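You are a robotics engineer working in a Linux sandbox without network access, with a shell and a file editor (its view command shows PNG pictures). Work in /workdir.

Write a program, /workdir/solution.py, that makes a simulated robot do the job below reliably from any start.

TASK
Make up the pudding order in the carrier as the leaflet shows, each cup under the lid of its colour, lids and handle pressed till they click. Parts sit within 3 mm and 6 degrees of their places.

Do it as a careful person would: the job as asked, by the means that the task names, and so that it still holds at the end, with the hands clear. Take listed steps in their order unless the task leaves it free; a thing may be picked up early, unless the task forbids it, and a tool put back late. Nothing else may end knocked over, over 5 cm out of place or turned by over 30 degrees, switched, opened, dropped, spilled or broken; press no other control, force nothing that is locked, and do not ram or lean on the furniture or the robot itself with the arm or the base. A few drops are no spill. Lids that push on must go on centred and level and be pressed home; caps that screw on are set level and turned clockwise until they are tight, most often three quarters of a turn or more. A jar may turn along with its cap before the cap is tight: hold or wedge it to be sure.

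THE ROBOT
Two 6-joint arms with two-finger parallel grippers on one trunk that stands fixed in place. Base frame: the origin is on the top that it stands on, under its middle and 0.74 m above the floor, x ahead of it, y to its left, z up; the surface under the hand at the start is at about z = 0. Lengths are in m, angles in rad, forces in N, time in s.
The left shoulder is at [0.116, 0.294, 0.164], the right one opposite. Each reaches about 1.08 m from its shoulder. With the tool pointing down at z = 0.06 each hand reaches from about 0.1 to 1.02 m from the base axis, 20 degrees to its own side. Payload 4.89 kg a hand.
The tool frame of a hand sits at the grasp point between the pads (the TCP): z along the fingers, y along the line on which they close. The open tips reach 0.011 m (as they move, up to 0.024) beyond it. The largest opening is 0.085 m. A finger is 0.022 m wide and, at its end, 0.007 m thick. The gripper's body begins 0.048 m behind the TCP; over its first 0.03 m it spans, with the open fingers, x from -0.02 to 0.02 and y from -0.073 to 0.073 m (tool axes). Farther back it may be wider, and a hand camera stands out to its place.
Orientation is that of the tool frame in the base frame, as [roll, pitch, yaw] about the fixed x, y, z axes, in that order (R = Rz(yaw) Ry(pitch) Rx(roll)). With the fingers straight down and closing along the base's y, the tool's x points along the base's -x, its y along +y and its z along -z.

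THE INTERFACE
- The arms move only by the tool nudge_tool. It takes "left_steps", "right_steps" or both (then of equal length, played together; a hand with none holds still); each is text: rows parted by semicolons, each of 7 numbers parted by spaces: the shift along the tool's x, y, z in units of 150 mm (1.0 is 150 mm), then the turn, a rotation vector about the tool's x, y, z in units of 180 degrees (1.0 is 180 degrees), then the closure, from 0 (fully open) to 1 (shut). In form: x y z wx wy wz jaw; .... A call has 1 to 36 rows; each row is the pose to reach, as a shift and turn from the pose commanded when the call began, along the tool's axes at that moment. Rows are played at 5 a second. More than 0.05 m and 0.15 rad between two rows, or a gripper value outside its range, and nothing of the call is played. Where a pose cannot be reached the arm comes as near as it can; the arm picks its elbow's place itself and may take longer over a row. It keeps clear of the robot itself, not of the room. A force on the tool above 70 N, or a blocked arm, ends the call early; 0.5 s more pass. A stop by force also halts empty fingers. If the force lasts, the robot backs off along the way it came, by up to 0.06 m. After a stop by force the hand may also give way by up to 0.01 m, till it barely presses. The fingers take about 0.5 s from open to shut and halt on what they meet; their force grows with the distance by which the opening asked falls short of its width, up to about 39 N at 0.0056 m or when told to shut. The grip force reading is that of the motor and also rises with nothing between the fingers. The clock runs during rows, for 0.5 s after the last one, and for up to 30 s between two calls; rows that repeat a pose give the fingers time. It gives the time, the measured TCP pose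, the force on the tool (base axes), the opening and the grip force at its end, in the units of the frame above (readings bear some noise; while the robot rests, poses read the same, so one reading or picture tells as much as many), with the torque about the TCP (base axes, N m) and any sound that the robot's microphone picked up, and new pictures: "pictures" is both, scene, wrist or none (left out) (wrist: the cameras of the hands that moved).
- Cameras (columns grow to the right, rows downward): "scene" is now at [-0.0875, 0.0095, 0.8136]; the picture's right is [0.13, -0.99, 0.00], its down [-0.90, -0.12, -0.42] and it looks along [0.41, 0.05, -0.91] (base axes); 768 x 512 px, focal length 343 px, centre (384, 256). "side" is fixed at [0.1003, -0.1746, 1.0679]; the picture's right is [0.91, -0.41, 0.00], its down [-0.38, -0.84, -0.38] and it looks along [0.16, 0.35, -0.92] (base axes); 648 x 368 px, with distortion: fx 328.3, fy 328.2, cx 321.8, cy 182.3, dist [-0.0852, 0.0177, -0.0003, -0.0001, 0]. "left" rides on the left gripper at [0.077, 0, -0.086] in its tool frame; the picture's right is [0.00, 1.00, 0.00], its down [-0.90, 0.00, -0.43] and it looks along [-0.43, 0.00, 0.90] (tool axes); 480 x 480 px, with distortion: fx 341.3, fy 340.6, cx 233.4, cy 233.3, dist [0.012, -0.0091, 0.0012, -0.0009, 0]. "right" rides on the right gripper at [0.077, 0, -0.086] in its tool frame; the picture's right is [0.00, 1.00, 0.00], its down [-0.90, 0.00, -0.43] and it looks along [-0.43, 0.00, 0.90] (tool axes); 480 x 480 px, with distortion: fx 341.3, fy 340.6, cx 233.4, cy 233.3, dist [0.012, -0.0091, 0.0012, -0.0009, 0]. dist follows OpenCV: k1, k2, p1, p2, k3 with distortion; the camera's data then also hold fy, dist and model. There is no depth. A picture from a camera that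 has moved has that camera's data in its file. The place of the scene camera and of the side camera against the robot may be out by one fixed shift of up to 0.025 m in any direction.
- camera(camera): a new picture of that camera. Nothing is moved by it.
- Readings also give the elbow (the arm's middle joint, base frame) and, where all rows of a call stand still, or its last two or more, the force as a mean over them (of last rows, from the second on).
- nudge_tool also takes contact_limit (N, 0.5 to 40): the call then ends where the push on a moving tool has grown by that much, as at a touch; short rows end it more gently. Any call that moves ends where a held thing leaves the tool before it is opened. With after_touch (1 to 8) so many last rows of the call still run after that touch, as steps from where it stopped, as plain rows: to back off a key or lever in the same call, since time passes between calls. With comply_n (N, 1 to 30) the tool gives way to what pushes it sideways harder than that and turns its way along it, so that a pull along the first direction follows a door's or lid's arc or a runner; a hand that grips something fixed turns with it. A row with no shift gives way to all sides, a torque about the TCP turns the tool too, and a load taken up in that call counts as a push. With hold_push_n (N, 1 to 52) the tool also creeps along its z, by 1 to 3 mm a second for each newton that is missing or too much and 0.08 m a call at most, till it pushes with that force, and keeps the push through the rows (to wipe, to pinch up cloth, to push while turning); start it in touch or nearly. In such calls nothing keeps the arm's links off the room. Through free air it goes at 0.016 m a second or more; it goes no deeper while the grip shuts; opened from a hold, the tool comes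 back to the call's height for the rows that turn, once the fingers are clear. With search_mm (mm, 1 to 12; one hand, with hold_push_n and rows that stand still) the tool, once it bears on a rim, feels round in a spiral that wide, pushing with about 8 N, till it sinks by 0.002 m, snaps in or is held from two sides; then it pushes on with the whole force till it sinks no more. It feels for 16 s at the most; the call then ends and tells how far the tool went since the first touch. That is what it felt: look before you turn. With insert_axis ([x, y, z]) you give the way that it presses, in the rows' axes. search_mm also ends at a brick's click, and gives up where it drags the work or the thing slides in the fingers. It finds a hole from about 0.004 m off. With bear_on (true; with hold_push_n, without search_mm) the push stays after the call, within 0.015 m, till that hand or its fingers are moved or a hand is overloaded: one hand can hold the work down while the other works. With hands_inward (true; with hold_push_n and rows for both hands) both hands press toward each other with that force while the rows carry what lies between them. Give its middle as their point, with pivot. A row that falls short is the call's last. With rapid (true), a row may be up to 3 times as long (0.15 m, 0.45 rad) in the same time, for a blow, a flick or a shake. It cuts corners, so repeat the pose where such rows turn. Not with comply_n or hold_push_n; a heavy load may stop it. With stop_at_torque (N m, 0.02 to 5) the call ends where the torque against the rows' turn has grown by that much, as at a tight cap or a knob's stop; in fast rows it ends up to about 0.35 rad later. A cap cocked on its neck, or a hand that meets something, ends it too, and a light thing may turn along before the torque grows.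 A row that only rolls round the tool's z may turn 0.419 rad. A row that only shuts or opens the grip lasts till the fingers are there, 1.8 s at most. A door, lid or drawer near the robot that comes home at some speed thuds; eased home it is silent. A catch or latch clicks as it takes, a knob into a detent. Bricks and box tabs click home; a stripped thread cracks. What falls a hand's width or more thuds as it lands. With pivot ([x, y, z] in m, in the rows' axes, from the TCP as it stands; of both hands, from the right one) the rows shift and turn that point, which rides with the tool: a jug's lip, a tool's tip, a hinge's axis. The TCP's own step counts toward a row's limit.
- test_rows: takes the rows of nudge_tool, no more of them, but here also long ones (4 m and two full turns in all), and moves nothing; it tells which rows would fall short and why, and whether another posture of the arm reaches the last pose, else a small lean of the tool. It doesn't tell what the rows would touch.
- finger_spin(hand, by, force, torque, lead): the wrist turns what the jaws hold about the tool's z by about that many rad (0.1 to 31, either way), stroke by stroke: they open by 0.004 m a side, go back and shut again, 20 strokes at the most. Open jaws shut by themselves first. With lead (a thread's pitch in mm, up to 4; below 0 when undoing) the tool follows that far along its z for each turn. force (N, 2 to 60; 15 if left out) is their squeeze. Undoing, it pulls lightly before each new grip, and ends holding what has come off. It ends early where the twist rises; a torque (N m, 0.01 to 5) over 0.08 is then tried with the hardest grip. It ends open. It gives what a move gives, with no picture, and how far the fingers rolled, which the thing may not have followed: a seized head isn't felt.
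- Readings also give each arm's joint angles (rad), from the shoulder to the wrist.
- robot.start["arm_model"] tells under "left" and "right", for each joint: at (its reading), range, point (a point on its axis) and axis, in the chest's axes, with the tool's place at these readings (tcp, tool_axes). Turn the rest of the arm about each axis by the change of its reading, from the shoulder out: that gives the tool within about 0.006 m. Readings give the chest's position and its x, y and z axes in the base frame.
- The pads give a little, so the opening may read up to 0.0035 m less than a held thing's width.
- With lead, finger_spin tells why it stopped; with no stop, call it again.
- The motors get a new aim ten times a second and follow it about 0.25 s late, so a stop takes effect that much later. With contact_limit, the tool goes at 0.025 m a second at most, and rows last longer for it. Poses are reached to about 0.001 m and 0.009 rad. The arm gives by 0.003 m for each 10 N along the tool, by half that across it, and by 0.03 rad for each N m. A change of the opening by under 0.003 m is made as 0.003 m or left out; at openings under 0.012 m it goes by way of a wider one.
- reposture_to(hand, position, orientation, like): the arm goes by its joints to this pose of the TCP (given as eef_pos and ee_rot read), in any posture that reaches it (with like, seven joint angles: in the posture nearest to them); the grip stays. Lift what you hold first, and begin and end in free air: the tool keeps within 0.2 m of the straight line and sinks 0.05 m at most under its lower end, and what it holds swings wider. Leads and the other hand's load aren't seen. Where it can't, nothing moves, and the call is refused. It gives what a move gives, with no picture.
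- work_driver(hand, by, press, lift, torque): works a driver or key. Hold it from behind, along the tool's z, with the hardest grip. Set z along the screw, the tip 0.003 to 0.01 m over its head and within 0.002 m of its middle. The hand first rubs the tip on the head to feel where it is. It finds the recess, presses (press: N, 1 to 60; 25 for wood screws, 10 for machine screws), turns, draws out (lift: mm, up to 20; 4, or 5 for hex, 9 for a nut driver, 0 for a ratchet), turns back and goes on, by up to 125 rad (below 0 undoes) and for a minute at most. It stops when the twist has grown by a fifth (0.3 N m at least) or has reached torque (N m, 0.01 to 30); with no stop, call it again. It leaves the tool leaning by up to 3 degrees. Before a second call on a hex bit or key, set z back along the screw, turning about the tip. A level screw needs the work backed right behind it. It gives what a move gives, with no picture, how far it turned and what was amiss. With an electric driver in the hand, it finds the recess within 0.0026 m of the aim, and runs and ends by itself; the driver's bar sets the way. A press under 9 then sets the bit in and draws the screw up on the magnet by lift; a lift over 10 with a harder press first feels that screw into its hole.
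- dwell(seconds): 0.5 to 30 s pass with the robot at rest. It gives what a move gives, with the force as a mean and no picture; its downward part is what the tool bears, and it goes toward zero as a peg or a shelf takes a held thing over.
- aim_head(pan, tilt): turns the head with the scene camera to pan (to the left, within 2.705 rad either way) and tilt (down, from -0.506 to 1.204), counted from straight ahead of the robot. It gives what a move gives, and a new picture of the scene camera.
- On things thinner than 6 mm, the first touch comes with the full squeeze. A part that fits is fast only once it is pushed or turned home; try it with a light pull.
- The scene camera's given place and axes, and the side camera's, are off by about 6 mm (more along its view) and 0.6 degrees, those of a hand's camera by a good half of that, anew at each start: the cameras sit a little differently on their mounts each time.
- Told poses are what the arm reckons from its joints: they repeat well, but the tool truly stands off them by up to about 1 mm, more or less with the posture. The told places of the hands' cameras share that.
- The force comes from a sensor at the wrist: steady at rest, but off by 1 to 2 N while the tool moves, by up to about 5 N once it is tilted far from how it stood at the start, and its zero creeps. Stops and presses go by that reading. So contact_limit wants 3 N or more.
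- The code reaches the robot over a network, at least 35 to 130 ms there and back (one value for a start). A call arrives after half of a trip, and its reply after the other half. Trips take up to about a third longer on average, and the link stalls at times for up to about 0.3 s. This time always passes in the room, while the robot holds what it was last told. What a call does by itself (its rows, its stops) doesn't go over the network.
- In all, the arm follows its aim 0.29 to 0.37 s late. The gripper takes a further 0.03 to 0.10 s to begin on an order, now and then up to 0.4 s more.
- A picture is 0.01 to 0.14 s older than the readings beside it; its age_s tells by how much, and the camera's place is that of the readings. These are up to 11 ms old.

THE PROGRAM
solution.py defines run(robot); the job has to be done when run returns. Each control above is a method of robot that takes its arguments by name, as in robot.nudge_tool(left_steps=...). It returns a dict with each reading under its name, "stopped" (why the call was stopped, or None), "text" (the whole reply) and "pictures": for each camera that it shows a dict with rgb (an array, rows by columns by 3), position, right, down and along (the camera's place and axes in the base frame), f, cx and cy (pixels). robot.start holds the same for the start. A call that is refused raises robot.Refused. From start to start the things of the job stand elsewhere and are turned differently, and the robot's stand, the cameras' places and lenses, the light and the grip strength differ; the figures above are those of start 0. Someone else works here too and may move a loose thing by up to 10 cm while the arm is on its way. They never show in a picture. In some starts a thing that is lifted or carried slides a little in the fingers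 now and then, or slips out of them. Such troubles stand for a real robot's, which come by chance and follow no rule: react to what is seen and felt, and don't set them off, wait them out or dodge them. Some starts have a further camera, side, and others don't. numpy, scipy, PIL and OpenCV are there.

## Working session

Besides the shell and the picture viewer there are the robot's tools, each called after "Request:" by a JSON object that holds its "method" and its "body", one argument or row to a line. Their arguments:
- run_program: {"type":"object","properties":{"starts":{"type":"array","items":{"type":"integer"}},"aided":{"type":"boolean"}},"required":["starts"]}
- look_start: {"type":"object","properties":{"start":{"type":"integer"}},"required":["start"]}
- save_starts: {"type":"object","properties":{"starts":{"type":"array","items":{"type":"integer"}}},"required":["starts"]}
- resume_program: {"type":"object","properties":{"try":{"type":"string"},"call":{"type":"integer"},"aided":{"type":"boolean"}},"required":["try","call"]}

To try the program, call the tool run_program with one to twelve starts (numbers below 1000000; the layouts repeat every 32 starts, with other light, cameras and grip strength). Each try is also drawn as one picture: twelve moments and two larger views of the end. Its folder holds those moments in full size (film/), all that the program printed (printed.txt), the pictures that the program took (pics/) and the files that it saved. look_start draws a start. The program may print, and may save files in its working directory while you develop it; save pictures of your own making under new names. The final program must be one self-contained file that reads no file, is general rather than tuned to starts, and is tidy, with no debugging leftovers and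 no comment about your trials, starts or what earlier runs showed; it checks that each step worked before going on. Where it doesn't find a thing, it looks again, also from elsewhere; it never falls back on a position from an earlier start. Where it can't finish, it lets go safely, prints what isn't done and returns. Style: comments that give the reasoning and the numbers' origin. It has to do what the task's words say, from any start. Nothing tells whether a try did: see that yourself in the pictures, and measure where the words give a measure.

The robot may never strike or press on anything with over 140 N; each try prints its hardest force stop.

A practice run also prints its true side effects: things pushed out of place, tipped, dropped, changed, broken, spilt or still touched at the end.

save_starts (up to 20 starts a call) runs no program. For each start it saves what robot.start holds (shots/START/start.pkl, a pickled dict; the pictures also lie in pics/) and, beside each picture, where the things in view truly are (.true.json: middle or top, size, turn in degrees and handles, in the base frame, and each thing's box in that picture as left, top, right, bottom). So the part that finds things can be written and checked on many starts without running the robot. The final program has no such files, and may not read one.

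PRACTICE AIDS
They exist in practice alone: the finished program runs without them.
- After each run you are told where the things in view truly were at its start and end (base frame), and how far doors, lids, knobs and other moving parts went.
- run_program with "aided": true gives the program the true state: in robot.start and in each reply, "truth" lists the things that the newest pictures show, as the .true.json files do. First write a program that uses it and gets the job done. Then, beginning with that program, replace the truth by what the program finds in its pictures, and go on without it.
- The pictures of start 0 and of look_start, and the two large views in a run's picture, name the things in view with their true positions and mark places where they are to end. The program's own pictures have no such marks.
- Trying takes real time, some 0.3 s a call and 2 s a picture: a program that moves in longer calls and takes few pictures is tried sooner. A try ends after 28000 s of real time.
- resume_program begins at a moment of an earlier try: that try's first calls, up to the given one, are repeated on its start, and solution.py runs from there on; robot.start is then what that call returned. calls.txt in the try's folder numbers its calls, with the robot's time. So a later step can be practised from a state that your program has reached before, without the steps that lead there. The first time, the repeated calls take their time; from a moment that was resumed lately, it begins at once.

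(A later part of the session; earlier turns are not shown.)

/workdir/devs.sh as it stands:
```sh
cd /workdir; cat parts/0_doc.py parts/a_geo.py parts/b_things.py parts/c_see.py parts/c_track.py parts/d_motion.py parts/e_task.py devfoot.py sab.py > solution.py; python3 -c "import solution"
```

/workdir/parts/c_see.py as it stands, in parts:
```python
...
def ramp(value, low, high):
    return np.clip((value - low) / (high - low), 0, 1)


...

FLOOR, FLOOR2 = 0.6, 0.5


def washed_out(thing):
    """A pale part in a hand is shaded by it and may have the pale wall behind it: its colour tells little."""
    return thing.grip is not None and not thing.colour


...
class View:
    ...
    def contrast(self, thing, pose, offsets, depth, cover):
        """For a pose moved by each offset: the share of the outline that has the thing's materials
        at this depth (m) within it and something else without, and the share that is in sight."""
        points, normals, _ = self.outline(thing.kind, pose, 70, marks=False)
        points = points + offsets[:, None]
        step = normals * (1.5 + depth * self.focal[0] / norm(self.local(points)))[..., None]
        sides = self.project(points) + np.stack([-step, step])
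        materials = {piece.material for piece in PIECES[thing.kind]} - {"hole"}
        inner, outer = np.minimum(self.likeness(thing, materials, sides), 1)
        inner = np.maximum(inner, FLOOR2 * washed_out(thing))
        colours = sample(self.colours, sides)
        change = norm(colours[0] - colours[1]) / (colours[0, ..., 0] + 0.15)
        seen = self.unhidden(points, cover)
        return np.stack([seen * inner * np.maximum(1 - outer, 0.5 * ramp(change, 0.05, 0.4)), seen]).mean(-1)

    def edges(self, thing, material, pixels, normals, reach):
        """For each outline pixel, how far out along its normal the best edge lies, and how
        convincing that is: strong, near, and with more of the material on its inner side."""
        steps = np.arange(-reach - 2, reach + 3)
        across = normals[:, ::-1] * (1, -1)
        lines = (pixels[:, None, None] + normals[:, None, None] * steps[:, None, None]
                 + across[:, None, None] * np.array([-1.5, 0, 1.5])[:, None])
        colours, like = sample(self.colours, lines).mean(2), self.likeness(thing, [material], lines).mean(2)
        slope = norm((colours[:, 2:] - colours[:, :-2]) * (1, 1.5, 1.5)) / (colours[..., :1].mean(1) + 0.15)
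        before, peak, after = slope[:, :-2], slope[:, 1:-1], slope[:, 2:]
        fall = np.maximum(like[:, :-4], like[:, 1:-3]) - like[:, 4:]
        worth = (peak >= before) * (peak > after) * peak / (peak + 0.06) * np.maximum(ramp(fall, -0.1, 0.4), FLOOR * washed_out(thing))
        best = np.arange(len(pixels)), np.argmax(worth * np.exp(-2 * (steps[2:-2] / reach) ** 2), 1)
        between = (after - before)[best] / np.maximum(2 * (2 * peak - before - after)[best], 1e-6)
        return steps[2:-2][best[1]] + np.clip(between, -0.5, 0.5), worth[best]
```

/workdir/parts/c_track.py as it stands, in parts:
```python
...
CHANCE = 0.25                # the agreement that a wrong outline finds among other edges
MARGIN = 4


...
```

```bash
cd /workdir && cat parts/d_motion.py; cat devfoot.py sab.py
```

```text
# ----------------------------------------------------------------------------
# Moving the arms
# ----------------------------------------------------------------------------

class Setback(Exception):
    """A step did not go as planned; it may be tried again."""


# Gaps kept in planning. test_rows shows that the controller refuses to come within 28 mm of
# the big links and 22 mm of the head's pole, and within 0.1 rad of a joint's end.
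LINK_GAP, POLE_GAP, POST_GAP, JOINT_GAP = 0.031, 0.026, 0.007, 0.13
TRAVEL_GAP = 0.012           # from things and from the other hand while travelling
CLOSE_GAP = 0.002            # from them on the last, slow stretch
SLACK = 0.002                # how far a closer look may eat into the gaps of a plan
LINK_BULK = 0.02             # the links' ends reach this much beyond their capsules
ROOT_RADIUS = 0.09           # the root of the upper arm hangs low enough to brush the spoon pack
ROW_SHIFT, ROW_TURN = 0.03, 0.12     # per row, well under the limits of 0.05 m and 0.15 rad


def tool_state(pose):
    """A tool pose as x, y, z, yaw and its tilt from the vertical (a rotation vector's x and y)."""
    upright = pose @ turn("y", -PI)
    tilt = unit(np.cross([0, 0, 1], upright[:3, 2])) * slant(upright)
    yaw = heading(from_vector([0, 0, 0, *-tilt]) @ upright)
    return np.array([*pose[:3, 3], yaw, *(turn("z", -yaw)[:2, :3] @ tilt)])


def state_pose(states):
    x, y, z, yaw = states[:, :4].T
    tilt = shift(0 * x)
    tilt[:, :3, :3] = Rotation.from_rotvec(np.pad(states[:, 4:], ((0, 0), (0, 1)))).as_matrix()
    return shift(x, y, z) @ turn("z", yaw) @ tilt @ turn("y", PI)


def sweep(corners):
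    """Tool poses, one to a row, through the given states. The arm lags, so it eases into
    each corner in order not to cut it."""
    states = []
    for first, last in zip(corners, corners[1:]):
        count = int(max(norm((last - first)[:3]) / ROW_SHIFT, norm((last - first)[3:]) / ROW_TURN)) + 3
        middle = np.arange(count) + 0.5
        progress = np.cumsum(np.minimum(1, np.minimum(middle, count - middle) / 2))
        states.extend(first + np.outer(progress / progress[-1], last - first))
    return state_pose(np.array(states))


class Arm:
    def __init__(self, rig, hand):
        self.rig, self.hand = rig, hand
        self.kinematics = Kinematics(rig.reply, hand)
        self.aim = self.pose         # the pose last commanded; rows count from it
        self.opening = min(self.width, FULL_OPENING)
        self.load = self.firm_grip = None

    def reading(self, name):
        return self.rig.reply[f"{self.hand}_{name}"]

    @property
    def pose(self):
        pose = shift(*self.reading("eef_pos"))
        pose[:3, :3] = Rotation.from_euler("xyz", self.reading("ee_rot")).as_matrix()
        return pose

    @property
    def joints(self):
        return np.delete(self.reading("joint angles"), 2)        # the third of seven is a dummy

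    @property
    def width(self):
        return min(self.reading("gripper_width"), FULL_OPENING)

    @property
    def holding(self):
        """Whether something keeps the jaws from the opening asked."""
        return self.width > self.opening + 0.0015

    @property
    def force(self):
        return np.array(self.rig.reply.get(f"{self.hand}_mean force", self.reading("force")))

    @property
    def other(self):
        return next(arm for arm in self.rig.arms if arm is not self)

    @property
    def as_obstacle(self):
        return self.pose, self.width

    def stance(self, swing, out, height, lean=0.0):
        """The tool pose with the arm swung toward the middle by swing and reaching out so far."""
        side = self.kinematics.side
        return (shift(*self.kinematics.shoulder[:2]) @ turn("z", side * swing)
                @ shift(out, side * WRIST_SIDE, height) @ downward(0, lean))

    # -- Planning --

    def clearance(self, poses, opening, gap, other=None, ignore=None, load=None):
        """By how much (m) each tool pose keeps all its gaps; negative where it does not.

        other is the other arm's (pose, opening), or None to leave that arm out.
        load is (kind, grip) of a carried thing; ignore is a thing that may be touched.
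        """
        joints, slack = self.kinematics.solve(poses)
        links = self.kinematics.links(joints)
        shape = hand_balls(opening)
        if load:
            carried = CARRIED[load[0]]
            shape = np.vstack([shape, np.hstack([apply(load[1], carried[:, :3]), carried[:, 3:]])])
        centres, radii = [apply(poses, shape[:, :3])], [shape[:, 3]]
        for (start, end, radius), count in zip(links[:2:-1], (3, 4, 4, 9, 3, 8)):
            centres.append(np.moveaxis(np.linspace(start, end, count), 0, -2))
            radii.append(np.full(count, radius))
        centres, radii = np.concatenate(centres, -2), np.concatenate(radii)
        hand, with_wrist, everything = slice(len(shape)), slice(len(shape) + 11), slice(None)

        def from_capsule(capsule, part):
            start, end, radius = capsule
            distance = segment_distance(centres[:, part], start[..., None, :], end[..., None, :])
            return (distance - radii[part]).min(-1) - radius

        gaps = [0.1 * (slack - JOINT_GAP), from_capsule(links[5], hand) - LINK_GAP]
        gaps += [from_capsule(link, with_wrist) - LINK_GAP for link in links[:4]]
        gaps += [from_capsule(capsule, with_wrist) - POST_GAP for capsule in HEAD_POST]
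        gaps += [from_capsule(HEAD_POST[2], slice(with_wrist.stop, None)) - POLE_GAP]
        if other:
            their_joints, _ = self.other.kinematics.solve(other[0])
            gaps += [from_capsule(link, everything) - LINK_GAP
                     for link in self.other.kinematics.links(their_joints)]
            theirs = hand_balls(other[1])
            near = (norm(centres - other[0][:3, 3]) < 0.25).any(-1)
            apart = np.full(len(poses), np.inf)
            kept = radii + np.where(np.arange(len(radii)) < hand.stop, gap, LINK_GAP)
            apart[near] = (norm(centres[near][:, :, None] - apply(other[0], theirs[:, :3]))
                           - kept[:, None] - theirs[:, 3]).min((1, 2))
            gaps.append(apart)

        # Against the room the upper arm counts by its root alone; the rest of it is high up.
        centres, radii = centres[:, :-7], radii[:-7] + gap
        radii[hand.stop:] += LINK_BULK
        radii[-1] = ROOT_RADIUS
        for thing in self.rig.world.known():
            if thing is not ignore and thing is not self.load:
                spare = 0.008 if thing.kind == "leaflet" else 0        # it is measured less well
                gaps.append((thing.distance(centres) - radii).min(-1) - spare)
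        # The table, the wall behind the leaflet, and what stands on the benches to either side,
        # none of it taller than the leaflet.
        x, y, z = np.moveaxis(centres, -1, 0)
        benches = np.maximum(np.minimum(0.7 - np.abs(y), np.maximum(0.5 - x, 0.6 - np.abs(y))), z - 0.3)
        gaps.append((np.minimum.reduce([z + 0.001, 0.76 - x, benches]) - radii).min(-1))
        return np.minimum.reduce(gaps)

    def route(self, start, goal, opening, other, load=None, ignore=None, tries=120):
        """Tool poses that lead clear from start to goal, or None: straight if that will do,
        else up and over, round the arm's base, or by corners spread over the space above."""
        def room(poses):
            return self.clearance(poses, opening, TRAVEL_GAP, other, ignore, load)

        ends = np.array([start, goal])
        at_start, at_goal = room(ends)
        if at_goal < -0.006:
            return None
        needed = min(0, at_start, at_goal) - 0.002
        # The wrist cannot turn through its end stop, so its angles at both ends give the way round.
        first, last = tool_state(start), tool_state(goal)
        joints, _ = self.kinematics.solve(ends)
        change = self.kinematics.side * (np.diff(joints[:, 0]) - np.diff(joints[:, 5]))[0]
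        last[3] = first[3] + change + wrap(last[3] - first[3] - change)

        base = self.kinematics.shoulder[:2] @ (1, 1j)

        def on_arc(shares):
            """States on the way that swings round the arm's base."""
            corners = first + np.outer(shares, last - first)
            near, far = (state[:2] @ (1, 1j) - base for state in (first, last))
            arc = base + near * (far / near) ** np.asarray(shares)
            corners[:, 0], corners[:, 1] = arc.real, arc.imag
            return corners

        def ways():
            yield np.empty((0, 6))
            for shares, rise in itertools.product(((0, 1), (0, 0.33, 0.67, 1)), (0.03, 0.07, 0.13)):
                corners = on_arc(shares)
                corners[:, 2] = np.maximum(corners[:, 2], corners[:, 2].min() + rise)
                yield corners
            chance = np.random.default_rng(0)
            for attempt in range(tries):
                count = 1 + attempt % 3
                spread = min(1, 0.25 + attempt / 40)
                yield on_arc(np.sort(chance.uniform(0, 1, count))) + spread * chance.uniform(
                    (-0.2, -0.2, 0, -0.6, 0, 0), (0.2, 0.2, 0.2, 0.6, 0, 0), (count, 6))

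        for corners in ways():
            if len(corners) and room(state_pose(corners)).min() < needed:
                continue
            poses = sweep([first, *corners, last])
            joints, _ = self.kinematics.solve(np.concatenate([[start], poses]))
            if (np.abs(np.diff(joints, axis=0)).max() < 0.5 and room(poses[2::4]).min() > needed
                    and room(poses).min() > needed):
                return poses
        return None

    # -- Acting --

    def play(self, poses, pressing=False, **options):
        """Runs through the tool poses; returns whether the call was stopped on the way.

        Rows count from the pose last commanded, which is never told. Unless the tool presses on
        something, the measured pose stands for it, so that no error can build up.
        """
        poses = np.array(poses)
        while len(poses):
            rows = to_vector(inverse(self.aim) @ poses[:36])
            # A rotation vector wraps at half a turn, so a call ends before that.
            far = np.flatnonzero(norm(rows[:, 3:]) > 2.8)
            rows = rows[:far[0]] if len(far) else rows
            closure = np.clip(1 - self.opening / FULL_OPENING, 0, 1)
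            text = ";".join(" ".join(f"{value:.5f}" for value in (*row[:3] / 0.15, *row[3:] / PI, closure))
                            for row in rows)
            reply = self.rig.call("nudge_tool", **{f"{self.hand}_steps": text}, **options)
            goal, poses = poses[len(rows) - 1], poses[len(rows):]
            miss = to_vector(inverse(goal) @ self.pose)
            fell_short = (any("out of reach" in key for key in reply)
                          and (norm(miss[:3]) > 0.003 or norm(miss[3:]) > 0.03))
            self.aim = goal if pressing and not fell_short and not reply["stopped"] else self.pose
            if self.load:
                self.load.pose = self.pose @ self.load.grip
                if not self.holding or "left the tool" in (reply["stopped"] or ""):
                    part, self.load = self.load, None
                    part.lose()
                    raise Setback(f"the {part.name} slipped out of the {self.hand} hand")
            if fell_short:
                raise Setback(f"the {self.hand} arm fell short of a pose")
            if reply["stopped"]:
                return True
        return False

    def follow(self, poses):
        if self.play([*poses, poses[-1]]):
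            raise Setback(f"the {self.hand} arm was stopped: {self.rig.reply['stopped']}")

    def straight(self, goal):
        """A short, exact move through free air."""
        first, last = tool_state(self.aim), tool_state(goal)
        last[3] = first[3] + wrap(last[3] - first[3])
        self.follow(sweep([first, last]))
        if norm(self.pose[:3, 3] - goal[:3, 3]) > 0.0006:
            self.follow([goal])

    def travel(self, goal):
        load = (self.load.kind, self.load.grip) if self.load else None
        poses = self.route(self.aim, goal, max(self.width, self.opening), self.other.as_obstacle, load)
        if poses is None:
            raise Setback(f"the {self.hand} arm has no clear way")
        self.follow(poses)

    def feel_to(self, goal, limit):
        """Creeps straight to the goal; returns whether a push of limit newtons ended it sooner."""
        step = to_vector(inverse(self.aim) @ goal)
        count = int(max(norm(step[:3]) / 0.0025, norm(step[3:]) / 0.03)) + 1
        poses = [self.aim @ from_vector(step * (row + 1) / count) for row in range(count)]
        return self.play(poses, contact_limit=limit)

    def hold(self, part, grip):
        self.load, self.firm_grip = part, grip
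        part.grip, part.pose = grip, self.pose @ grip

    def release(self):
        self.load.grip, self.load = None, None

    def jaws(self, opening):
        self.opening = np.clip(opening, 0, FULL_OPENING)
        self.play([self.aim] * 3)


class Rig:
    """The robot with its latest reply, its two arms and what it has heard."""

    def __init__(self, robot, world):
        self.robot, self.world = robot, world
        self.reply = robot.start
        self.heard = []
        self.arms = [Arm(self, hand) for hand in HANDS]

    def call(self, name, **arguments):
        try:
            reply = getattr(self.robot, name)(**arguments)
        except self.robot.Refused as refusal:
            raise Setback(f"{name} was refused: {refusal}") from refusal
        if "left_eef_pos" in reply:
            self.reply = reply
        if reply.get("heard"):
            self.heard.append(str(reply["heard"]))
        return reply

import pickle as _pk, traceback as _tb
np.set_printoptions(precision=4,suppress=True,linewidth=200)
class _Proxy:
    def __init__(s,robot): s.r=robot;s.start=robot.start;s.Refused=robot.Refused;s.log=[];s.job=None;s.n=0;s.rec('start',{},robot.start)
    def rec(s,name,kw,r):
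        e={k:v for k,v in r.items() if k not in('pictures','text')}
        e['call']=(s.n,name,{k:v for k,v in kw.items() if not k.endswith('_steps')})
        e['pictures']={c:{**p,'rgb':None} for c,p in r.get('pictures',{}).items()}
        if e['pictures'] and s.job: e['belief']={t.name:(t.pose,t.grip,t.seated) for t in s.job.world.things}; e['loads']={a.hand:a.load and a.load.name for a in s.job.rig.arms}
        s.log.append(e)
        if (r.get('heard') and r['heard']!='snap') or (r.get('stopped') and 'as was asked' not in r['stopped']) or any('out of reach' in k for k in r): print('   [call',s.n,'t',r.get('time'),'heard',r.get('heard'),'|',r.get('stopped'),[v for k,v in r.items() if 'out of reach' in k],']')
    def __getattr__(s,name):
        f=getattr(s.r,name)
        def g(**kw):
            r=f(**kw); s.n+=1; s.rec(name,kw,r); return r
        return g
_init=Job.__init__
def _init2(self,robot):
    _init(self,robot); robot.job=self
Job.__init__=_init2
_run=run
def run(robot):
    p=_Proxy(robot)
    try: _run(p)
    except Exception: print(_tb.format_exc())
    finally: _pk.dump(p.log,open('log.pkl','wb')); _out.close()

_out=open('notes.txt','w');_print=print
def print(*a):
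    _print(*a,file=_out,flush=True)
    if any(w in str(a) for w in('Stopping','made up','Traceback','NOT','Not done','seem')): _print(*a)

# ---- development saboteur ----
SAB=dict(drop=dict(cup=.2,lid=.35,spoons=.7,handle=.7),bias=.7,carrier=.06,flip=.0)
_rng=None;_plan={}
_g=_Proxy.__getattr__
def _getattr(s,name):
    f=_g(s,name)
    if name!='nudge_tool': return f
    def g(**kw):
        key=next(k for k in kw if k.endswith('_steps'));arm=s.job.rig.arms[HANDS.index(key[:-6])];rows=[r.split() for r in kw[key].split(';')]
        if arm.load and len(kw)==1 and len(rows)>7 and _plan.get('drop') is not None:
            _plan['drop']-=len(rows)
            if _plan['drop']<0:
                k=min(max(len(rows)+_plan['drop'],5),28);_plan['drop']=None;c=float(rows[0][6]);op=f'{max(c-.3,0):.4f}'
                rows=rows[:k]+[rows[min(k+j,len(rows)-1)][:6]+[op] for j in range(3)];rows+=[rows[-1][:6]+[f'{c:.5f}']]*4
                kw[key]=';'.join(' '.join(r) for r in rows);print('SAB drop',arm.load.name,'call',s.n+1)
        return f(**kw)
    return g
_Proxy.__getattr__=_getattr
_place=Job.place;_done=set()
def _place2(self,part):
    global _rng
    if _rng is None: _rng=np.random.default_rng(int(self.rig.robot.start['pictures']['scene']['rgb'].sum()))
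    _plan.clear()
    if part.name not in _done:
        _done.add(part.name)
        if _rng.random()<SAB['drop'][part.kind]: _plan['drop']=int(_rng.uniform(3,70 if part.kind=='handle' else 32))
        if not part.colour and _rng.random()<SAB['bias']: _plan['bias']=_rng.uniform(.004,.007)*np.array([_rng.choice((-1,1)),_rng.uniform(-.5,.5),0])
        if _rng.random()<SAB['carrier']: _plan['carrier']=1
        if _rng.random()<SAB['flip']*(part.kind!='handle'): _plan['flip']=1
    _place(self,part)
Job.place=_place2
_seat=Job.seat
def _seat2(self,arm,part):
    if _plan.pop('flip',0):
        _plan['drop']=None
        for sp in ((.3,0),(.3,-.2*arm.kinematics.side),(.4,-.3*arm.kinematics.side),(.3,.2),(.3,-.3)):
            free=min(t.distance(np.array([[*sp,0]]))[0] for t in self.world.known() if t is not part)
            for yaw in _rng.permutation(12)*PI/6:
                goal=shift(*sp,.13)@downward(yaw,{'lid':1.75}.get(part.kind,1.2))
                if free>.06 and self.plan.make_room(arm,[(goal,goal,(part.kind,part.grip))],arm.width,part):
                    arm.travel(goal);print('SAB flip',part.name,'call',self.rig.robot.n);o=arm.opening;arm.jaws(arm.width+.02);arm.jaws(o)
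    if 'bias' in _plan: b=_plan.pop('bias');part.grip=shift(*b)@part.grip;print('SAB bias',part.name,b)
    if _plan.pop('carrier',0):
        c=self.world.carrier;a=_rng.uniform(0,7);c.pose=shift(.07*np.cos(a),.07*np.sin(a))@c.pose@turn('z',.2);self.world.follow_carrier();print('SAB carrier')
    _seat(self,arm,part)
Job.seat=_seat2
```

```bash
cd /workdir && sed -n 1,330p parts/e_task.py
```

```text
# ----------------------------------------------------------------------------
# Grasps
# ----------------------------------------------------------------------------

# pose: the tool in the thing's frame; width: what the jaws meet; cost: how much it is disliked.
Grasp = namedtuple("Grasp", "pose width cost")


def grasp(height, width, depth, lean=0.0, yaw=0.0, slope=None):
    """The pads meet the thing at this height on its axis, depth from their ends. slope is the
    tool's lean against the table; on a low thing it takes the pads' lower corner to clear that."""
    slope = lean if slope is None else slope
    corner = np.clip(0.04 * slope, -0.007, 0.007) if depth < 0.008 else 0
    pose = shift(0, 0, height) @ downward(yaw, lean) @ shift(corner, 0, depth - tip_reach(width))
    return Grasp(pose, width, 3 * abs(slope))


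def both_ways(*sizes):
    return [0.0] + [sign * size for size in sizes for sign in (1, -1)]


def from_the_side(heights, width, yaws, frame=np.eye(4), depths=(0.0075, 0.005)):
    """Grasps across a lying rod along the frame's z axis, the best height first."""
    return [Grasp(frame @ found.pose, width, found.cost / 3 + 20 * abs(height - heights[0]) - 100 * depth)
            for height, yaw, side, slope, depth in itertools.product(
                heights, yaws, (1, -1), both_ways(0.3, 0.6), depths)
            for found in [grasp(height, width, depth, side * PI / 2 + slope, yaw, slope)]]


SPOON_FACES, SPOON_EDGES = 0.0135, 0.0176        # the widths of the stack of spoons

# From above, as the parts are put into the carrier: a cup by its rim, a lid by its raised
# middle, the spoons by their heads, the handle by its bar. The tool leans where it has to.
SEATING_GRASPS = {
    "cup": [grasp(0.058, 0.061, 0.018, lean) for lean in both_ways(0.2, 0.4, 0.6, 0.8, 0.95)],
    "lid": [grasp(0.0125, 0.0525, 0.0045, lean) for lean in both_ways(0.15, 0.3, 0.45, 0.6)],
    "spoons": [grasp(0.079, width, 0.009, lean, yaw) for lean in both_ways(0.2, 0.4, 0.6, 0.8)
               for yaw, width in ((0, SPOON_FACES), (PI / 2, SPOON_EDGES))],
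    "handle": [grasp(0.112, 0.016, 0.014), grasp(0.112, 0.016, 0.006)._replace(cost=0.5)],
}
# For a part that lies on its side or upside down, and is to be handed over the right way up.
TURNING_GRASPS = {
    "cup": ([grasp(0.018, 0.051, 0.012, PI + slope, slope=slope) for slope in both_ways(0.3)]
            + from_the_side((0.02,), 0.0525, (0,), depths=(0.013,))),
    "lid": [grasp(0.003, 0.068, 0.006, PI + slope, slope=slope) for slope in both_ways(0.3)],
    "spoons": from_the_side((0.03, 0.015), 0.019, (0, PI / 2)),
    "handle": from_the_side((0.058, 0.047, 0.069, 0.08), 0.014, np.arange(4) * PI / 4),
}
# Any hold will do to move a part out of a tight spot: the ends of the spoon pack, the foot of
# the handle or either half of its bar, a lid by the edge of its flange.
SHIFTING_GRASPS = {
    "cup": [],
    "lid": [grasp(0.003, 0.068, 0.004, slope) for slope in both_ways(0.3, 0.6)],
    "spoons": (from_the_side((0.045, 0.006), 0.019, (0, PI / 2)) + from_the_side((0.075,), SPOON_FACES, (0,))
               + from_the_side((0.075,), SPOON_EDGES, (PI / 2,))),
    "handle": (from_the_side((0.014, 0.006), 0.023, np.arange(4) * PI / 4)
               + from_the_side((0.027, 0.035), 0.016, (0, PI / 2), shift(0, 0, 0.112) @ turn("y", PI / 2))),
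}
# The jaws close this far under the width; 5.6 mm gives the full 39 N. The thin cup gets less.
SQUEEZE = {"cup": 0.004, "lid": 0.007, "spoons": 0.006, "handle": 0.012}
ENTRY, RELEASE = 0.017, 0.012    # how much wider than the thing the jaws open, to take and to leave it
CARRY_HEIGHT = 0.09              # clear of the lids in the carrier
NEAR = 0.032                     # from here the tips, or a carried part, are about to enter
WITHDRAW = shift(0, 0, -0.06)    # how a hand backs away from a part that it has handed over
CLICK_FORCE = 50                 # push fits need 45 N at most
GENTLE_FORCE = 8                 # enough to slide down a chamfer, too little to swing in the grip
CLICKING = ("lid", "handle")
# A part that stops less than this above its place has entered it. The carrier's holes are 26 mm
# deep; the slim parts get more of that, as they may have slid down in the grip unseen.
ENTERED = {"cup": 0.01, "lid": 0.005, "spoons": 0.016, "handle": 0.02}
# Where a part that stands on the rim of its place is tried next, along the hand's x and y.
# The holes leave 2 mm of play, and between the pads a part can slide along x only.
PROBES = np.array([(3.5, 0), (-3.5, 0), (2, 3), (-2, -3), (-2, 3), (2, -3), (7, 0), (-7, 0), (10.5, 0), (-10.5, 0)]) / 1000
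ATTEMPTS = 8


def raised(poses, height):
    return shift(0, 0, height) @ poses


def backed(poses, height):
    """Tool poses drawn back along their fingers until they are so much higher, or, if they
    are far from vertical, by twice that."""
    return poses @ shift(0, 0, height / np.minimum(poses[..., 2, 2], -0.5))


def next_side(choice, angle):
    """A hold on the spoons' heads a quarter turn on, where their stack has its other width."""
    return Grasp(turn("z", angle) @ choice.pose, SPOON_FACES + SPOON_EDGES - choice.width, 0)


def entry(width):
    return min(width + ENTRY, FULL_OPENING)


def carry_lift(pose):
    """How far a part is lifted from this pose to travel."""
    return max(CARRY_HEIGHT - pose[2, 3], 0.06)


# ----------------------------------------------------------------------------
# Planning who does what, and how
# ----------------------------------------------------------------------------

class Planner:
    def __init__(self, rig, world):
        self.rig, self.world = rig, world
        self.failures = np.empty((0, 4, 4))      # tool poses at which a grasp went wrong

    def rests(self, arm):
        """High poses for an idle arm. Swung inward, its shoulder frees the table beside its base.
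        Swung outward, it sweeps over the table, which has to wait till the tall spoons are found."""
        stances = ((-0.8, 0.42, 0.42), (-1.45, 0.42, 0.42), (-0.3, 0.36, 0.5), (0.0, 0.3, 0.58),
                   (0.35, 0.26, 0.68), (0.7, 0.22, 0.7), (1.1, 0.16, 0.72))
        return [arm.stance(*stance) for stance in stances[3 if self.world.spoons.pose is None else 0:]]

    def make_room(self, arm, stops, opening, part=None):
        """Moves the other arm, if need be, to a rest that lets arm visit the stops, each a
        (hover pose, working pose, load on the way there). Returns whether there is one."""
        idle = arm.other
        poses = np.array([pose for stop in stops for pose in stop[:2]])
        stay = [idle.aim] if idle.aim[2, 3] > 0.35 or idle.load else []
        rests = [rest for rest in stay + ([] if idle.load else self.rests(idle))
                 if arm.clearance(poses, opening, CLOSE_GAP, (rest, idle.width), part).min() > -SLACK]
        for tries, rest in itertools.product((0, 40), rests):
            starts = [arm.aim] + [stop[0] for stop in stops]
            if any(arm.route(start, hover, opening, (rest, idle.width), load, part if load else None, tries) is None
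                   for start, (hover, _, load) in zip(starts, stops)):
                continue
            if rest is idle.aim:
                return True
            if idle.route(idle.aim, rest, idle.width, arm.as_obstacle, tries=tries) is not None:
                idle.travel(rest)
                return True
        return False

    def go(self, arm, goal):
        """Takes an empty hand to a pose in free air if it can; returns whether it did."""
        if not self.make_room(arm, [(goal, goal, None)], max(arm.width, arm.opening)):
            return False
        arm.travel(goal)
        return True

    @staticmethod
    def rate(arm, part, poses, hovers, width, opening, other=None):
        """How good working poses are, each reached from its hover pose; -inf if not at all."""
        room = np.minimum.reduce([
            arm.clearance(stop, jaws, gap, other, part) for stop, jaws, gap in (
                (poses, width, CLOSE_GAP), (poses, opening, CLOSE_GAP),
                ((2 * poses + hovers) / 3, opening, CLOSE_GAP), (hovers, opening, TRAVEL_GAP))])
        roll = arm.kinematics.solve(poses)[0][:, 5]
        far = np.maximum(norm(poses[:, :2, 3] - arm.kinematics.shoulder[:2]) - 0.55, 0)
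        rating = np.interp(room, (-SLACK, 0.004, 0.02), (-2, 0.2, 1)) - 0.08 * np.abs(roll) - far - 3 * np.abs(poses[:, 2, 1])
        return np.where(room > (0 if part.grip is None else -SLACK), rating, -np.inf)

    def takings(self, part, grasps):
        """The ways to take a part where it is, as (rating, arm, grasp), best first."""
        options = []
        for arm, choice in itertools.product(self.rig.arms, grasps):
            held = part.spins @ choice.pose
            held = held[(part.pose @ held)[:, 2, 2] < -0.55]
            if len(held):
                poses = part.pose @ held
                rating = self.rate(arm, part, poses, backed(poses, carry_lift(part.pose)),
                                   choice.width, entry(choice.width)) - choice.cost
                # Within about 10 mm and 25 degrees of a failure counts against it; two rule it out.
                apart = np.linalg.norm((poses[:, None] - self.failures) * (1, 1, 1, 60), axis=(2, 3))
                rating -= np.array([0, 1, np.inf])[np.minimum(np.sum(apart < 0.6, 1), 2)]
                options += [(rating[i], arm, choice._replace(pose=held[i]))
                            for i in np.argsort(-rating)[:7:3] if rating[i] > -np.inf]
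        return sorted(options, key=lambda option: -option[0])

    def seating(self, arm, part, choice):
        """The best way to seat a part held like this: its rating, the part's turn about its own
        axis, and the stop for make_room."""
        seat = self.world.seat_of(part)
        poses = seat @ part.spins @ choice.pose
        hovers = raised(poses, carry_lift(seat))
        rating = self.rate(arm, part, poses, hovers, choice.width, choice.width + RELEASE)
        # With the camera over the carrier's middle, most of the carrier shows beside the load.
        rating += 0.6 * poses[:, :2, 0] @ unit(self.world.carrier.pose[:2, 3] - seat[:2, 3])
        best = rating.argmax()
        return rating[best], part.spins[best], (hovers[best], poses[best], (part.kind, inverse(choice.pose)))

    def parking(self, arm, part, choice):
        """Stops that put a part held like this down on a free spot, the best first: in one of its
        ways of resting or, failing that, as it hangs from an upright hand."""
        places = grid(np.arange(0.16, 0.5, 0.04), np.arange(-0.4, 0.41, 0.04), [0.0])
        free = [thing.distance(places) for thing in self.world.known() if thing is not part]
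        free += [norm(places[:, :2] - each.kinematics.shoulder[:2]) - 0.2 for each in self.rig.arms]
        if self.world.carrier.pose is None:
            free.append(norm(places - self.world.carrier.last_place) - 0.22)     # it may be 0.1 m from there
        free = np.min(free, 0)
        liking = np.where(free > 0.045, 5 * np.minimum(free, 0.1) - norm(places - part.place), -np.inf)
        best = [index for index in np.argsort(-liking)[:24:2] if liking[index] > -np.inf]
        rests = [min(rest @ part.spins, key=lambda pose: (pose @ choice.pose)[2, 2]) for rest in RESTS[part.kind]]
        hanging = downward() @ inverse(choice.pose)
        lowest = min(apply(hanging, piece.points)[:, 2].min() for piece in PIECES[part.kind])
        rests.append(raised(hanging, max(-lowest, tip_reach(choice.width) + 0.003)))
        stops = []
        for rest in rests if best else []:
            centred = shift(*-apply(rest, part.middle[None])[0, :2]) @ rest
            poses = shift(*places[best].T)[:, None] @ turn("z", np.arange(12) * PI / 6) @ centred @ choice.pose
            poses = poses.reshape(-1, 4, 4)
            hovers = raised(poses, CARRY_HEIGHT)
            rating = self.rate(arm, part, poses, hovers, choice.width, choice.width + RELEASE) + np.repeat(liking[best], 12)
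            stops += [(hovers[i], poses[i], (part.kind, inverse(choice.pose)))
                      for i in np.argsort(-rating)[:9:3] if rating[i] > -np.inf]
        return stops

    @staticmethod
    def taking_stop(part, choice):
        pose = part.pose @ choice.pose
        return backed(pose, carry_lift(part.pose)), pose, None

    def direct(self, part):
        """One arm takes the part and seats it. Clears the way and returns (arm, grasp), or None."""
        options = []
        for rating, arm, choice in self.takings(part, SEATING_GRASPS[part.kind])[:40]:
            seat_rating, _, stop = self.seating(arm, part, choice)
            if seat_rating > -np.inf:
                options.append((rating + seat_rating, arm, choice, stop))
        for _, arm, choice, stop in sorted(options, key=lambda option: -option[0]):
            if self.make_room(arm, [self.taking_stop(part, choice), stop], entry(choice.width), part):
                return arm, choice
        return None

    def relay(self, part):
        """One arm only moves the part to a better spot. Clears the way and returns (arm, grasp), or None."""
        grasps = SEATING_GRASPS[part.kind] + TURNING_GRASPS[part.kind] + SHIFTING_GRASPS[part.kind]
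        for _, arm, choice in self.takings(part, grasps)[:20]:
            for stop in self.parking(arm, part, choice)[:2]:
                if self.make_room(arm, [self.taking_stop(part, choice), stop], entry(choice.width), part):
                    return arm, choice
        return None

    def receiving(self, taker, part, pose, giving):
        """The taker's best grasp on a part that the giver holds at this pose, or None."""
        options = []
        for choice in SEATING_GRASPS[part.kind]:
            if choice.cost <= 0.5:
                held = part.spins @ choice.pose
                rating = self.rate(taker, part, pose @ held, pose @ held @ shift(0, 0, -0.07),
                                   choice.width, entry(choice.width), giving)
                withdrawn = (giving[0] @ WITHDRAW, giving[1])
                rating[taker.clearance(pose @ held, choice.width, CLOSE_GAP, withdrawn, part) < 0] = -np.inf
                rating += 3 * np.abs((pose @ held)[:, 2, 1]) - choice.cost       # in the air, any roll will do
                options.append((rating.max(), choice._replace(pose=held[rating.argmax()])))
        rating, choice = max(options, key=lambda option: option[0])
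        return choice if rating > -np.inf else None

    def hand_over(self, part):
        """One hand takes the part as it lies and turns it in the air, so that the other can take
        its top. Clears the way and returns (giver, grasp, giver's pose at the meeting), or None."""
        x, y, z, yaw = grid((0.2, 0.28, 0.36), np.arange(-0.25, 0.26, 0.1), (0.11, 0.16, 0.22),
                            np.arange(12) * PI / 6).T
        # Low down, over the bare table, a fall would do the least harm.
        below = np.stack([x, y, 0 * x], -1)
        bare = np.minimum.reduce([thing.distance(below) for thing in self.world.known() if thing is not part])
        liking = 6 * np.minimum(bare, 0.12) - 6 * z
        for _, giver, choice in self.takings(part, TURNING_GRASPS[part.kind])[:30]:
            taker = giver.other
            if self.seating(taker, part, SEATING_GRASPS[part.kind][0])[0] == -np.inf:
                continue
            # Gripped from below, it is passed between two level hands; from the side, upright.
            turned = downward(0, PI / 2) @ inverse(choice.pose) if choice.pose[2, 2] > 0.8 else np.eye(4)
            meetings = shift(x, y, z) @ turn("z", yaw) @ turned
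            givings = meetings @ choice.pose
            room = np.minimum(*(giver.clearance(poses, choice.width + RELEASE, TRAVEL_GAP, ignore=part)
                                for poses in (givings, givings @ WITHDRAW)))
            # The root of the taker's upper arm has to swing past the part.
            room = np.minimum(room, norm(below[:, :2] - taker.kinematics.shoulder[:2]) - 0.28)
            rating = np.where(room > 0, 40 * np.minimum(room, 0.02) + liking, -np.inf)
            for index in np.argsort(-rating)[:min(60, np.sum(room > 0))]:
                giving = givings[index]
                if self.receiving(taker, part, meetings[index], (giving, choice.width + RELEASE)) is None:
                    continue
                stops = [self.taking_stop(part, choice), (giving, giving, (part.kind, inverse(choice.pose)))]
                if self.make_room(giver, stops, entry(choice.width), part):
                    return giver, choice, giving
        return None


# ----------------------------------------------------------------------------
# The job
# ----------------------------------------------------------------------------

class Job:
    def __init__(self, robot):
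        self.world = World()
        self.rig = Rig(robot, self.world)
        self.eyes = Eyes(self.rig, self.world)
        self.plan = Planner(self.rig, self.world)

    # -- Looking --

    def survey(self, rounds):
        """Pictures of the whole table, from more and more sides while some thing has not been seen."""
        views = []
        for done, swing in enumerate((0.3, 0.7, 1.0, -0.1, -0.7), 1):
            for arm in self.rig.arms:
                arm.opening = FULL_OPENING
                for out, height, sideways, lean in ((0.36, 0.45, 0.5, 0.4), (0.36, 0.45, -0.5, 0.4), (0.38, 0.42, 0.0, 0.7)):
                    pose = arm.stance(swing, out, height) @ turn("x", sideways * arm.kinematics.side) @ turn("y", lean)
                    if self.plan.go(arm, pose):
                        views.append(self.eyes.snap(arm))
            self.eyes.search(views)
            unseen = {thing for thing in self.world.things if thing.pose is None and thing.last_place is None}
            if done >= rounds and (not unseen or done > 2 and unseen == {self.world.holder}):
                break
        return views

    def look_round(self, point, count, arms):
        """Close pictures of a point, from sides that differ as much as the arms allow."""
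        yaw, lean = grid(np.arange(12) * PI / 6, (0.15, 0.5, 0.8)).T
        poses = shift(*point) @ downward(yaw, lean) @ shift(*-(CAMERA_PLACE + 0.3 * CLEAR_SIGHT))
        sights = np.linspace(point, apply(poses, CAMERA_PLACE[None])[:, 0], 10)[1:-2]
        hidden = np.any([thing.distance(sights).min(0) < 0 for thing in self.world.known()
                         if thing.distance(point[None])[0] > 0], 0)
        options = []
        for arm in arms:
            arm.opening = FULL_OPENING
            joints, _ = arm.kinematics.solve(poses)
            in_the_way = arm.kinematics.links(joints)[:6] + arm.other.kinematics.links(arm.other.joints)[:2] + HEAD_POST
            free = np.minimum.reduce([segment_distance(sights, start, end).min(0) - radius
                                      for start, end, radius in in_the_way])
            usable = np.flatnonzero((arm.clearance(poses, FULL_OPENING, TRAVEL_GAP) > 0) & (free > 0))
            liking = 10 * np.minimum(free, 0.05) - 0.1 * np.abs(joints[:, 5]) - norm(point - arm.kinematics.shoulder) - hidden
```

```bash
cd /workdir && sed -n 331,650p parts/e_task.py
```

```text
            options += [(liking[index], arm, poses[index]) for index in usable]
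        views, used = [], []
        while options and len(views) < count:
            unlike = [min([np.linalg.norm(pose[:3, :3] - old[:3, :3]) for old in used], default=0) for *_, pose in options]
            _, arm, pose = options.pop(np.argmax(np.add(unlike, [option[0] for option in options])))
            if self.plan.go(arm, pose):
                views.append(self.eyes.snap(arm))
                used.append(pose)
        return views

    def get_bearings(self):
        """Finds everything, and learns how the cameras sit by looking at the carrier from all round."""
        for rounds in (1, 2, 3):
            views = self.survey(rounds)
            if self.world.carrier.pose is not None:
                for arm in self.rig.arms:
                    views += self.look_round(self.world.carrier.place, 4, [arm])
                if self.eyes.calibrate(views):
                    self.take_stock(views)
                    return
            for thing in self.world.things:
                thing.pose = None
        raise Setback("the carrier was not found")

    def take_stock(self, views):
        """Checks every thing against these pictures, and goes looking for those that are lost:
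        wherever their colour shows, nearest to their last place first."""
        self.eyes.review(views)
        for thing in self.world.things:
            if thing.pose is None and not thing.seated:
                spots = list(self.eyes.seeds(thing, views))
                if thing.last_place is not None:
                    spots.sort(key=lambda spot: norm((spot - thing.last_place)[:2]))
                    spots.insert(1, np.append(thing.last_place[:2], 0.03))
                for spot in spots:
                    self.eyes.examine(thing, self.look_round(spot, 3, self.rig.arms), spot)
                    if thing.pose is not None:
                        break

    # -- Taking and leaving --

    def take(self, arm, part, choice, away, other):
        """Grips a part, and returns the grasp as it has turned out. away(pose, distance) is the way
        back from the gripping pose; other is the other arm as an obstacle."""
        arm.opening = entry(choice.width)
        planned, pose = part.place, part.pose @ choice.pose
        hover = away(pose, 0.07 if arm.other.load else carry_lift(part.pose))
        # The stack of spoons looks much the same from all sides; the jaws tell which they have met.
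        by_heads = choice.width in (SPOON_FACES, SPOON_EDGES)
        arm.travel(hover)
        try:
            for _ in range(2):
                before = part.pose
                self.eyes.watch(arm, part)
                if part.pose is None or norm(part.place - planned) > 0.02:
                    raise Setback(f"the {part.name} is not where it was")
                spun = heading(inverse(before) @ part.pose)
                if by_heads and abs(spun) > PI / 4:
                    choice = next_side(choice, -np.sign(spun) * PI / 2)
                pose = part.pose @ choice.pose
                if arm.clearance(pose[None], arm.opening, CLOSE_GAP, other, part)[0] < -SLACK:
                    raise Setback(f"there is no room for the fingers at the {part.name}")
                arm.straight(away(pose, NEAR))
            if arm.feel_to(pose, 4):
                raise Setback(f"the fingers met something on the way to the {part.name}")
            arm.jaws(choice.width - SQUEEZE[part.kind])
            if by_heads and abs(arm.width - choice.width) > (SPOON_EDGES - SPOON_FACES) / 2:
                choice = next_side(choice, PI / 2)
                arm.jaws(choice.width - SQUEEZE[part.kind])
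            if not arm.holding or abs(arm.width - choice.width) > 0.004:
                arm.jaws(entry(max(arm.width, choice.width)))
                raise Setback(f"the {part.name} was not gripped properly")
        except Setback:
            self.plan.failures = np.append(self.plan.failures, [pose], 0)
            arm.straight(hover)
            raise
        return choice

    def lift(self, arm, part, choice):
        height = carry_lift(part.pose)
        choice = self.take(arm, part, choice, backed, arm.other.as_obstacle)
        arm.hold(part, inverse(choice.pose))
        arm.straight(backed(arm.aim, height))

    def let_go(self, arm):
        width = arm.width
        arm.release()
        arm.jaws(width + RELEASE)

    def park(self, arm):
        """Puts what the hand holds down on a free spot of the table."""
        part = arm.load
        self.eyes.watch(arm)
        choice = Grasp(inverse(part.grip), arm.width, 0)
        for stop in self.plan.parking(arm, part, choice):
            if self.plan.make_room(arm, [stop], arm.width, part):
                hover, pose, _ = stop
                arm.travel(hover)
                try:
                    arm.feel_to(raised(pose, -0.003), 3)
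                    self.let_go(arm)
                finally:
                    arm.straight(hover)
                part.lose()
                self.eyes.examine(part, self.look_round(part.last_place, 3, self.rig.arms), part.last_place)
                return
        raise Setback(f"there is no spot to put the {part.name} down")

    def pass_across(self, giver, part, giving):
        """Hands a held part to the other hand."""
        taker = giver.other
        giver.travel(giving)
        other = (giver.pose, giver.width + RELEASE)
        choice = self.plan.receiving(taker, part, part.pose, other)
        if choice is None:
            raise Setback(f"the {part.name} cannot be handed over as it is held")
        choice = self.take(taker, part, choice, lambda pose, distance: pose @ shift(0, 0, -distance), other)
        self.let_go(giver)
        taker.hold(part, inverse(choice.pose))
        giver.straight(giver.aim @ WITHDRAW)
        self.eyes.watch(giver, part)

    def pick(self, part):
        """Gets a part into a hand that can seat it, and returns that arm."""
        for _ in range(3):
            if plan := self.plan.direct(part):
                self.lift(plan[0], part, plan[1])
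                return plan[0]
            if slant(part.pose) > 0.8 and (plan := self.plan.hand_over(part)):
                self.lift(plan[0], part, plan[1])
                self.pass_across(plan[0], part, plan[2])
                return plan[0].other
            if not (plan := self.plan.relay(part)):
                break
            self.lift(plan[0], part, plan[1])
            self.park(plan[0])
            if part.pose is None:
                break
        raise Setback(f"no way was found to take the {part.name} to its place")

    # -- Seating --

    def bring(self, arm, part):
        """Carries a held part to just over its seat; returns the tool poses for hovering and seated."""
        carrier = self.world.carrier
        for _ in range(3):
            rating, spin, stop = self.plan.seating(arm, part, Grasp(inverse(part.grip), arm.width, 0))
            if rating == -np.inf or not self.plan.make_room(arm, [stop], arm.width, part):
                raise Setback(f"the {part.name} cannot be seated as it is held")
            hover, planned, _ = stop
            arm.travel(hover)
            for _ in range(2):
                self.eyes.watch(arm, carrier)
                if carrier.pose is None:
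                    arm.straight(hover)
                    raise Setback("the carrier is not where it was")
                pose = self.world.seat_of(part) @ spin @ inverse(part.grip)
                change = to_vector(inverse(planned) @ pose)
                if norm(change[:3]) > 0.015 or norm(change[3:]) > 0.12:
                    arm.straight(hover)
                    break
                arm.straight(raised(pose, 0.014 if part.kind == "lid" else NEAR + ENTERED[part.kind]))
            else:
                return hover, pose
        raise Setback(f"the {part.name} could not be lined up with its place")

    def push(self, arm, part, home):
        """Lowers the tool by feel to the height home. Once the part has entered, it is pushed until
        it clicks or, if it has no catch, just until it stands. Returns whether it has entered."""
        free, limit = arm.force[2], CLICK_FORCE if part.kind in CLICKING else 3
        self.rig.heard.clear()
        for _ in range(40):
            above, bearing = arm.pose[2, 3] - home, arm.force[2] - free
            entered = self.clicked() or above < ENTERED[part.kind]
            if self.clicked() or above < -0.008 or bearing > (limit if entered else GENTLE_FORCE):
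                break
            if bearing < 2 and above > 0.005:
                arm.feel_to(raised(arm.aim, home + 0.001 - arm.aim[2, 3]), 4)
            # The arm gives 3 mm to 10 N, so each step adds 6 N at most.
            arm.play([raised(arm.aim, -0.002)] * 3, pressing=True)
        arm.play([raised(arm.aim, arm.pose[2, 3] - arm.aim[2, 3])] * 2)
        return entered

    def clicked(self):
        return any("snap" in sound or "click" in sound for sound in self.rig.heard)

    def press(self, arm, part):
        """Presses a part home with the shut fingertips, which cannot slide as a grip can."""
        hover, top = arm.aim, self.world.seat_of(part) @ shift(*2 * part.middle)
        home = shift(*top[:3, 3]) @ downward(tool_state(hover)[3]) @ shift(0, 0, -tip_reach(0))
        try:
            arm.jaws(0)
            arm.straight(raised(home, 0.012))
            self.push(arm, part, home[2, 3])
        finally:
            arm.straight(hover)
            arm.jaws(FULL_OPENING)

    def seat(self, arm, part):
        hover, pose = self.bring(arm, part)
        probes = list(PROBES @ turn("z", tool_state(pose)[3])[:2, :2].T)
        try:
            while not self.push(arm, part, pose[2, 3]):
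                if not probes:
                    raise Setback(f"the {part.name} does not go in")
                arm.straight(raised(arm.aim, 0.005))
                arm.straight(shift(*probes.pop(0), arm.aim[2, 3] - pose[2, 3]) @ pose)
            self.let_go(arm)
            part.pose = self.world.seat_of(part)
        finally:
            arm.straight(raised(arm.aim, hover[2, 3] - arm.aim[2, 3]))
        clicks = part.kind in CLICKING
        if clicks and not self.clicked():
            self.press(arm, part)
        part.seated = True
        view = self.eyes.watch(arm, self.world.carrier)
        if clicks and self.clicked():
            return
        # One picture only shows gross faults; the last inspection is the exact one.
        error = None if clicks or part.pose is None else self.eyes.misfit(part, [view])
        if error is None or norm(error[:3]) > 0.008 or norm(error[3:]) > 0.2:
            part.lose()
            raise Setback(f"the {part.name} does not sit in its place")
        if part.kind == "cup":
            # It has 1.5 mm of play in its well, and its lid has to meet it where it stands.
            for each in (part, self.world.lids[part.colour]):
                each.seat = each.seat @ shift(*np.clip(error[:2], -0.0015, 0.0015))

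    # -- The whole order --

    def stand_clear(self):
        """Puts down what the hands hold and raises both arms to a rest."""
        for arm in self.rig.arms:
            if arm.load:
                self.park(arm)
        for arm in sorted(self.rig.arms, key=lambda arm: arm.aim[2, 3]):
            any(self.plan.go(arm, rest) for rest in self.plan.rests(arm))

    def persist(self, step, thing):
        """Does a step with a thing. After a setback the hands clear away, everything is looked
        at anew, and the step is tried again."""
        for attempt in range(ATTEMPTS):
            try:
                if attempt:
                    self.stand_clear()
                    self.take_stock(self.survey((attempt + 1) // 2))
                for needed in (self.world.carrier, thing):
                    if needed.pose is None:
                        raise Setback(f"the {needed.name} is lost from sight")
                return step(thing)
            except Setback as setback:
                print(f"Trying again: {setback}.")
        raise Setback(f"no more tries are left for the {thing.name}")

    def place(self, part):
        # After a setback it may turn out to stand in its place after all.
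        if part.kind not in CLICKING and self.is_home(self.world.offset(part)):
            part.seated = True
        else:
            self.seat(self.pick(part), part)

    @staticmethod
    def is_home(error):
        """The task's 3 mm and 6 degrees, and a third more for the error of measuring."""
        return error is not None and norm(error[:3]) < 0.004 and norm(error[3:]) < 0.14

    def inspect(self, carrier):
        """Looks at the order from three sides. Spoons that are out of their place count as lost.
        What has clicked is fast, and pulling it off again would do more harm than good."""
        views = self.look_round(carrier.place + (0, 0, 0.04), 3, self.rig.arms)
        if len(views) < 2 or self.eyes.track(carrier, views) < TRACKED:
            raise Setback("the carrier could not be inspected")
        # The cups are hidden by now, but each lid is fast on its cup and shows where that stands.
        for part in self.world.parts[len(WELLS):]:
            if not self.is_home(self.eyes.misfit(part, views)):
                print(f"The {part.name} does not seem to sit right.")
                if part.kind not in CLICKING:
                    part.lose()

    def do(self):
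        """The leaflet's steps in their order: the four cups, the lids, the spoons, the handle."""
        self.get_bearings()
        for _ in range(2):
            for part in self.world.parts:
                if not part.seated:
                    self.persist(self.place, part)
            self.persist(self.inspect, self.world.carrier)
            if all(part.seated for part in self.world.parts):
                break
        self.stand_clear()

    def give_up(self):
        """Sets down whatever is still held, straight below if there is no better spot."""
        with contextlib.suppress(Setback):
            self.stand_clear()
        for arm in self.rig.arms:
            with contextlib.suppress(Setback):
                if arm.load:
                    above = arm.aim
                    arm.feel_to(raised(above, -above[2, 3]), 3)
                    self.let_go(arm)
                    arm.straight(above)


def run(robot):
    job = Job(robot)
    try:
        job.do()
    except Setback as setback:
        print(f"Stopping: {setback}.")
        job.give_up()
    left = [part.name for part in job.world.parts if not part.seated]
    print(f"Not done: {', '.join(left)}." if left else "The order is made up.")
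```

```bash
cd /workdir && cp -r parts old/parts_c6a && python3 - <<'E'
import re
def sub(f,a,b,n=1):
    s=open(f).read(); assert s.count(a)>=1,(f,a); open(f,'w').write(s.replace(a,b) if n==0 else s.replace(a,b,n))
sub('parts/c_see.py','''FLOOR, FLOOR2 = 0.6, 0.5


def washed_out(thing):
    """A pale part in a hand is shaded by it and may have the pale wall behind it: its colour tells little."""
    return thing.grip is not None and not thing.colour
''','''def presumed(thing):
    """The likeness granted to a thing whatever its colour. A pale part in a hand is shaded by it
    and may have the pale wall behind it, so there a plain edge counts half."""
    return 0.55 if thing.grip is not None and not thing.colour else 0
''')
sub('parts/c_see.py','FLOOR2 * washed_out(thing)','presumed(thing)')
sub('parts/c_see.py','''        worth = (peak >= before) * (peak > after) * peak / (peak + 0.06) * np.maximum(ramp(fall, -0.1, 0.4), FLOOR * washed_out(thing))
''','''        worth = (peak >= before) * (peak > after) * peak / (peak + 0.06)
        worth *= np.maximum(ramp(fall, -0.1, 0.4), presumed(thing))
''')
sub('parts/c_track.py','MARGIN = 4\n','MARGIN = 4                   # outline points by which another place has to beat the expected one\n')
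E
awk 'length>120{print FILENAME": "FNR": "length}' parts/*; ls; cat fz.py | head -40
```

```text
parts/c_see.py: 127: 123
parts/c_see.py: 160: 123
parts/c_track.py: 44: 122
parts/c_track.py: 50: 128
parts/c_track.py: 79: 122
parts/c_track.py: 104: 121
parts/c_track.py: 170: 138
parts/c_track.py: 194: 128
parts/c_track.py: 227: 123
parts/e_task.py: 75: 123
parts/e_task.py: 155: 126
parts/e_task.py: 208: 124
parts/e_task.py: 305: 125
parts/e_task.py: 330: 126
parts/e_task.py: 334: 123
aided.sh
an4.py
bel.py
cal
cs.py
cs2.py
dbg.py
dev.sh
devfoot.py
devs.sh
e1.py
e2.py
e3.py
e4.py
ex.py
explib.py
fake.py
fake2.py
fall.sh
fd.py
fuzz.py
fuzz.sh
fz.py
g.py
gap.py
held.pkl
kin0.py
lay.py
layouts.json
lg.py
m.py
mkcal.py
mkheld.py
mklay.py
mo.py
mont.py
mont2.py
notes.txt
off.py
old
p.sh
parts
pics
rp.py
runs
sab.py
sh.py
shots
sl.py
solution.py
start0
stub.py
stub_eyes.py
t1.py
t10.py
t11.py
t11.sh
t12.py
t13.py
t14.py
t15.py
t16.py
t16.sh
t16s.py
t16v.py
t2.py
t3.py
t4.py
t5.py
t6.py
t7.py
t8.py
t9.py
t9.sh
t9s.py
v
from lg import *
L=load(sys.argv[1]);h=sys.argv[4];names=['carrier']+sys.argv[5:]
for e in L[int(sys.argv[2]):int(sys.argv[3])+1]:
    if 'left_eef_pos' in e:
        s=tool_state(pose(e,h));print(e['call'][0],''.join(k[0] for k in e['call'][2]),'%.1f %.1f %.1f'%tuple(s[:3]*1000),s[3:].round(2),'w%.1f'%(e[h+'_gripper_width']*1000),np.array(e.get(h+'_mean force',e[h+'_force'])).round(0),e.get('heard') or '',(e.get('stopped') or '')[28:50])
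    else: print(e['call'][0],'pic',e['call'][2].get('camera'),[(NAMES[t['name']],t['centre'],t['yaw'],t['tilt']) for t in e.get('truth',[]) if NAMES.get(t['name']) in names])
```

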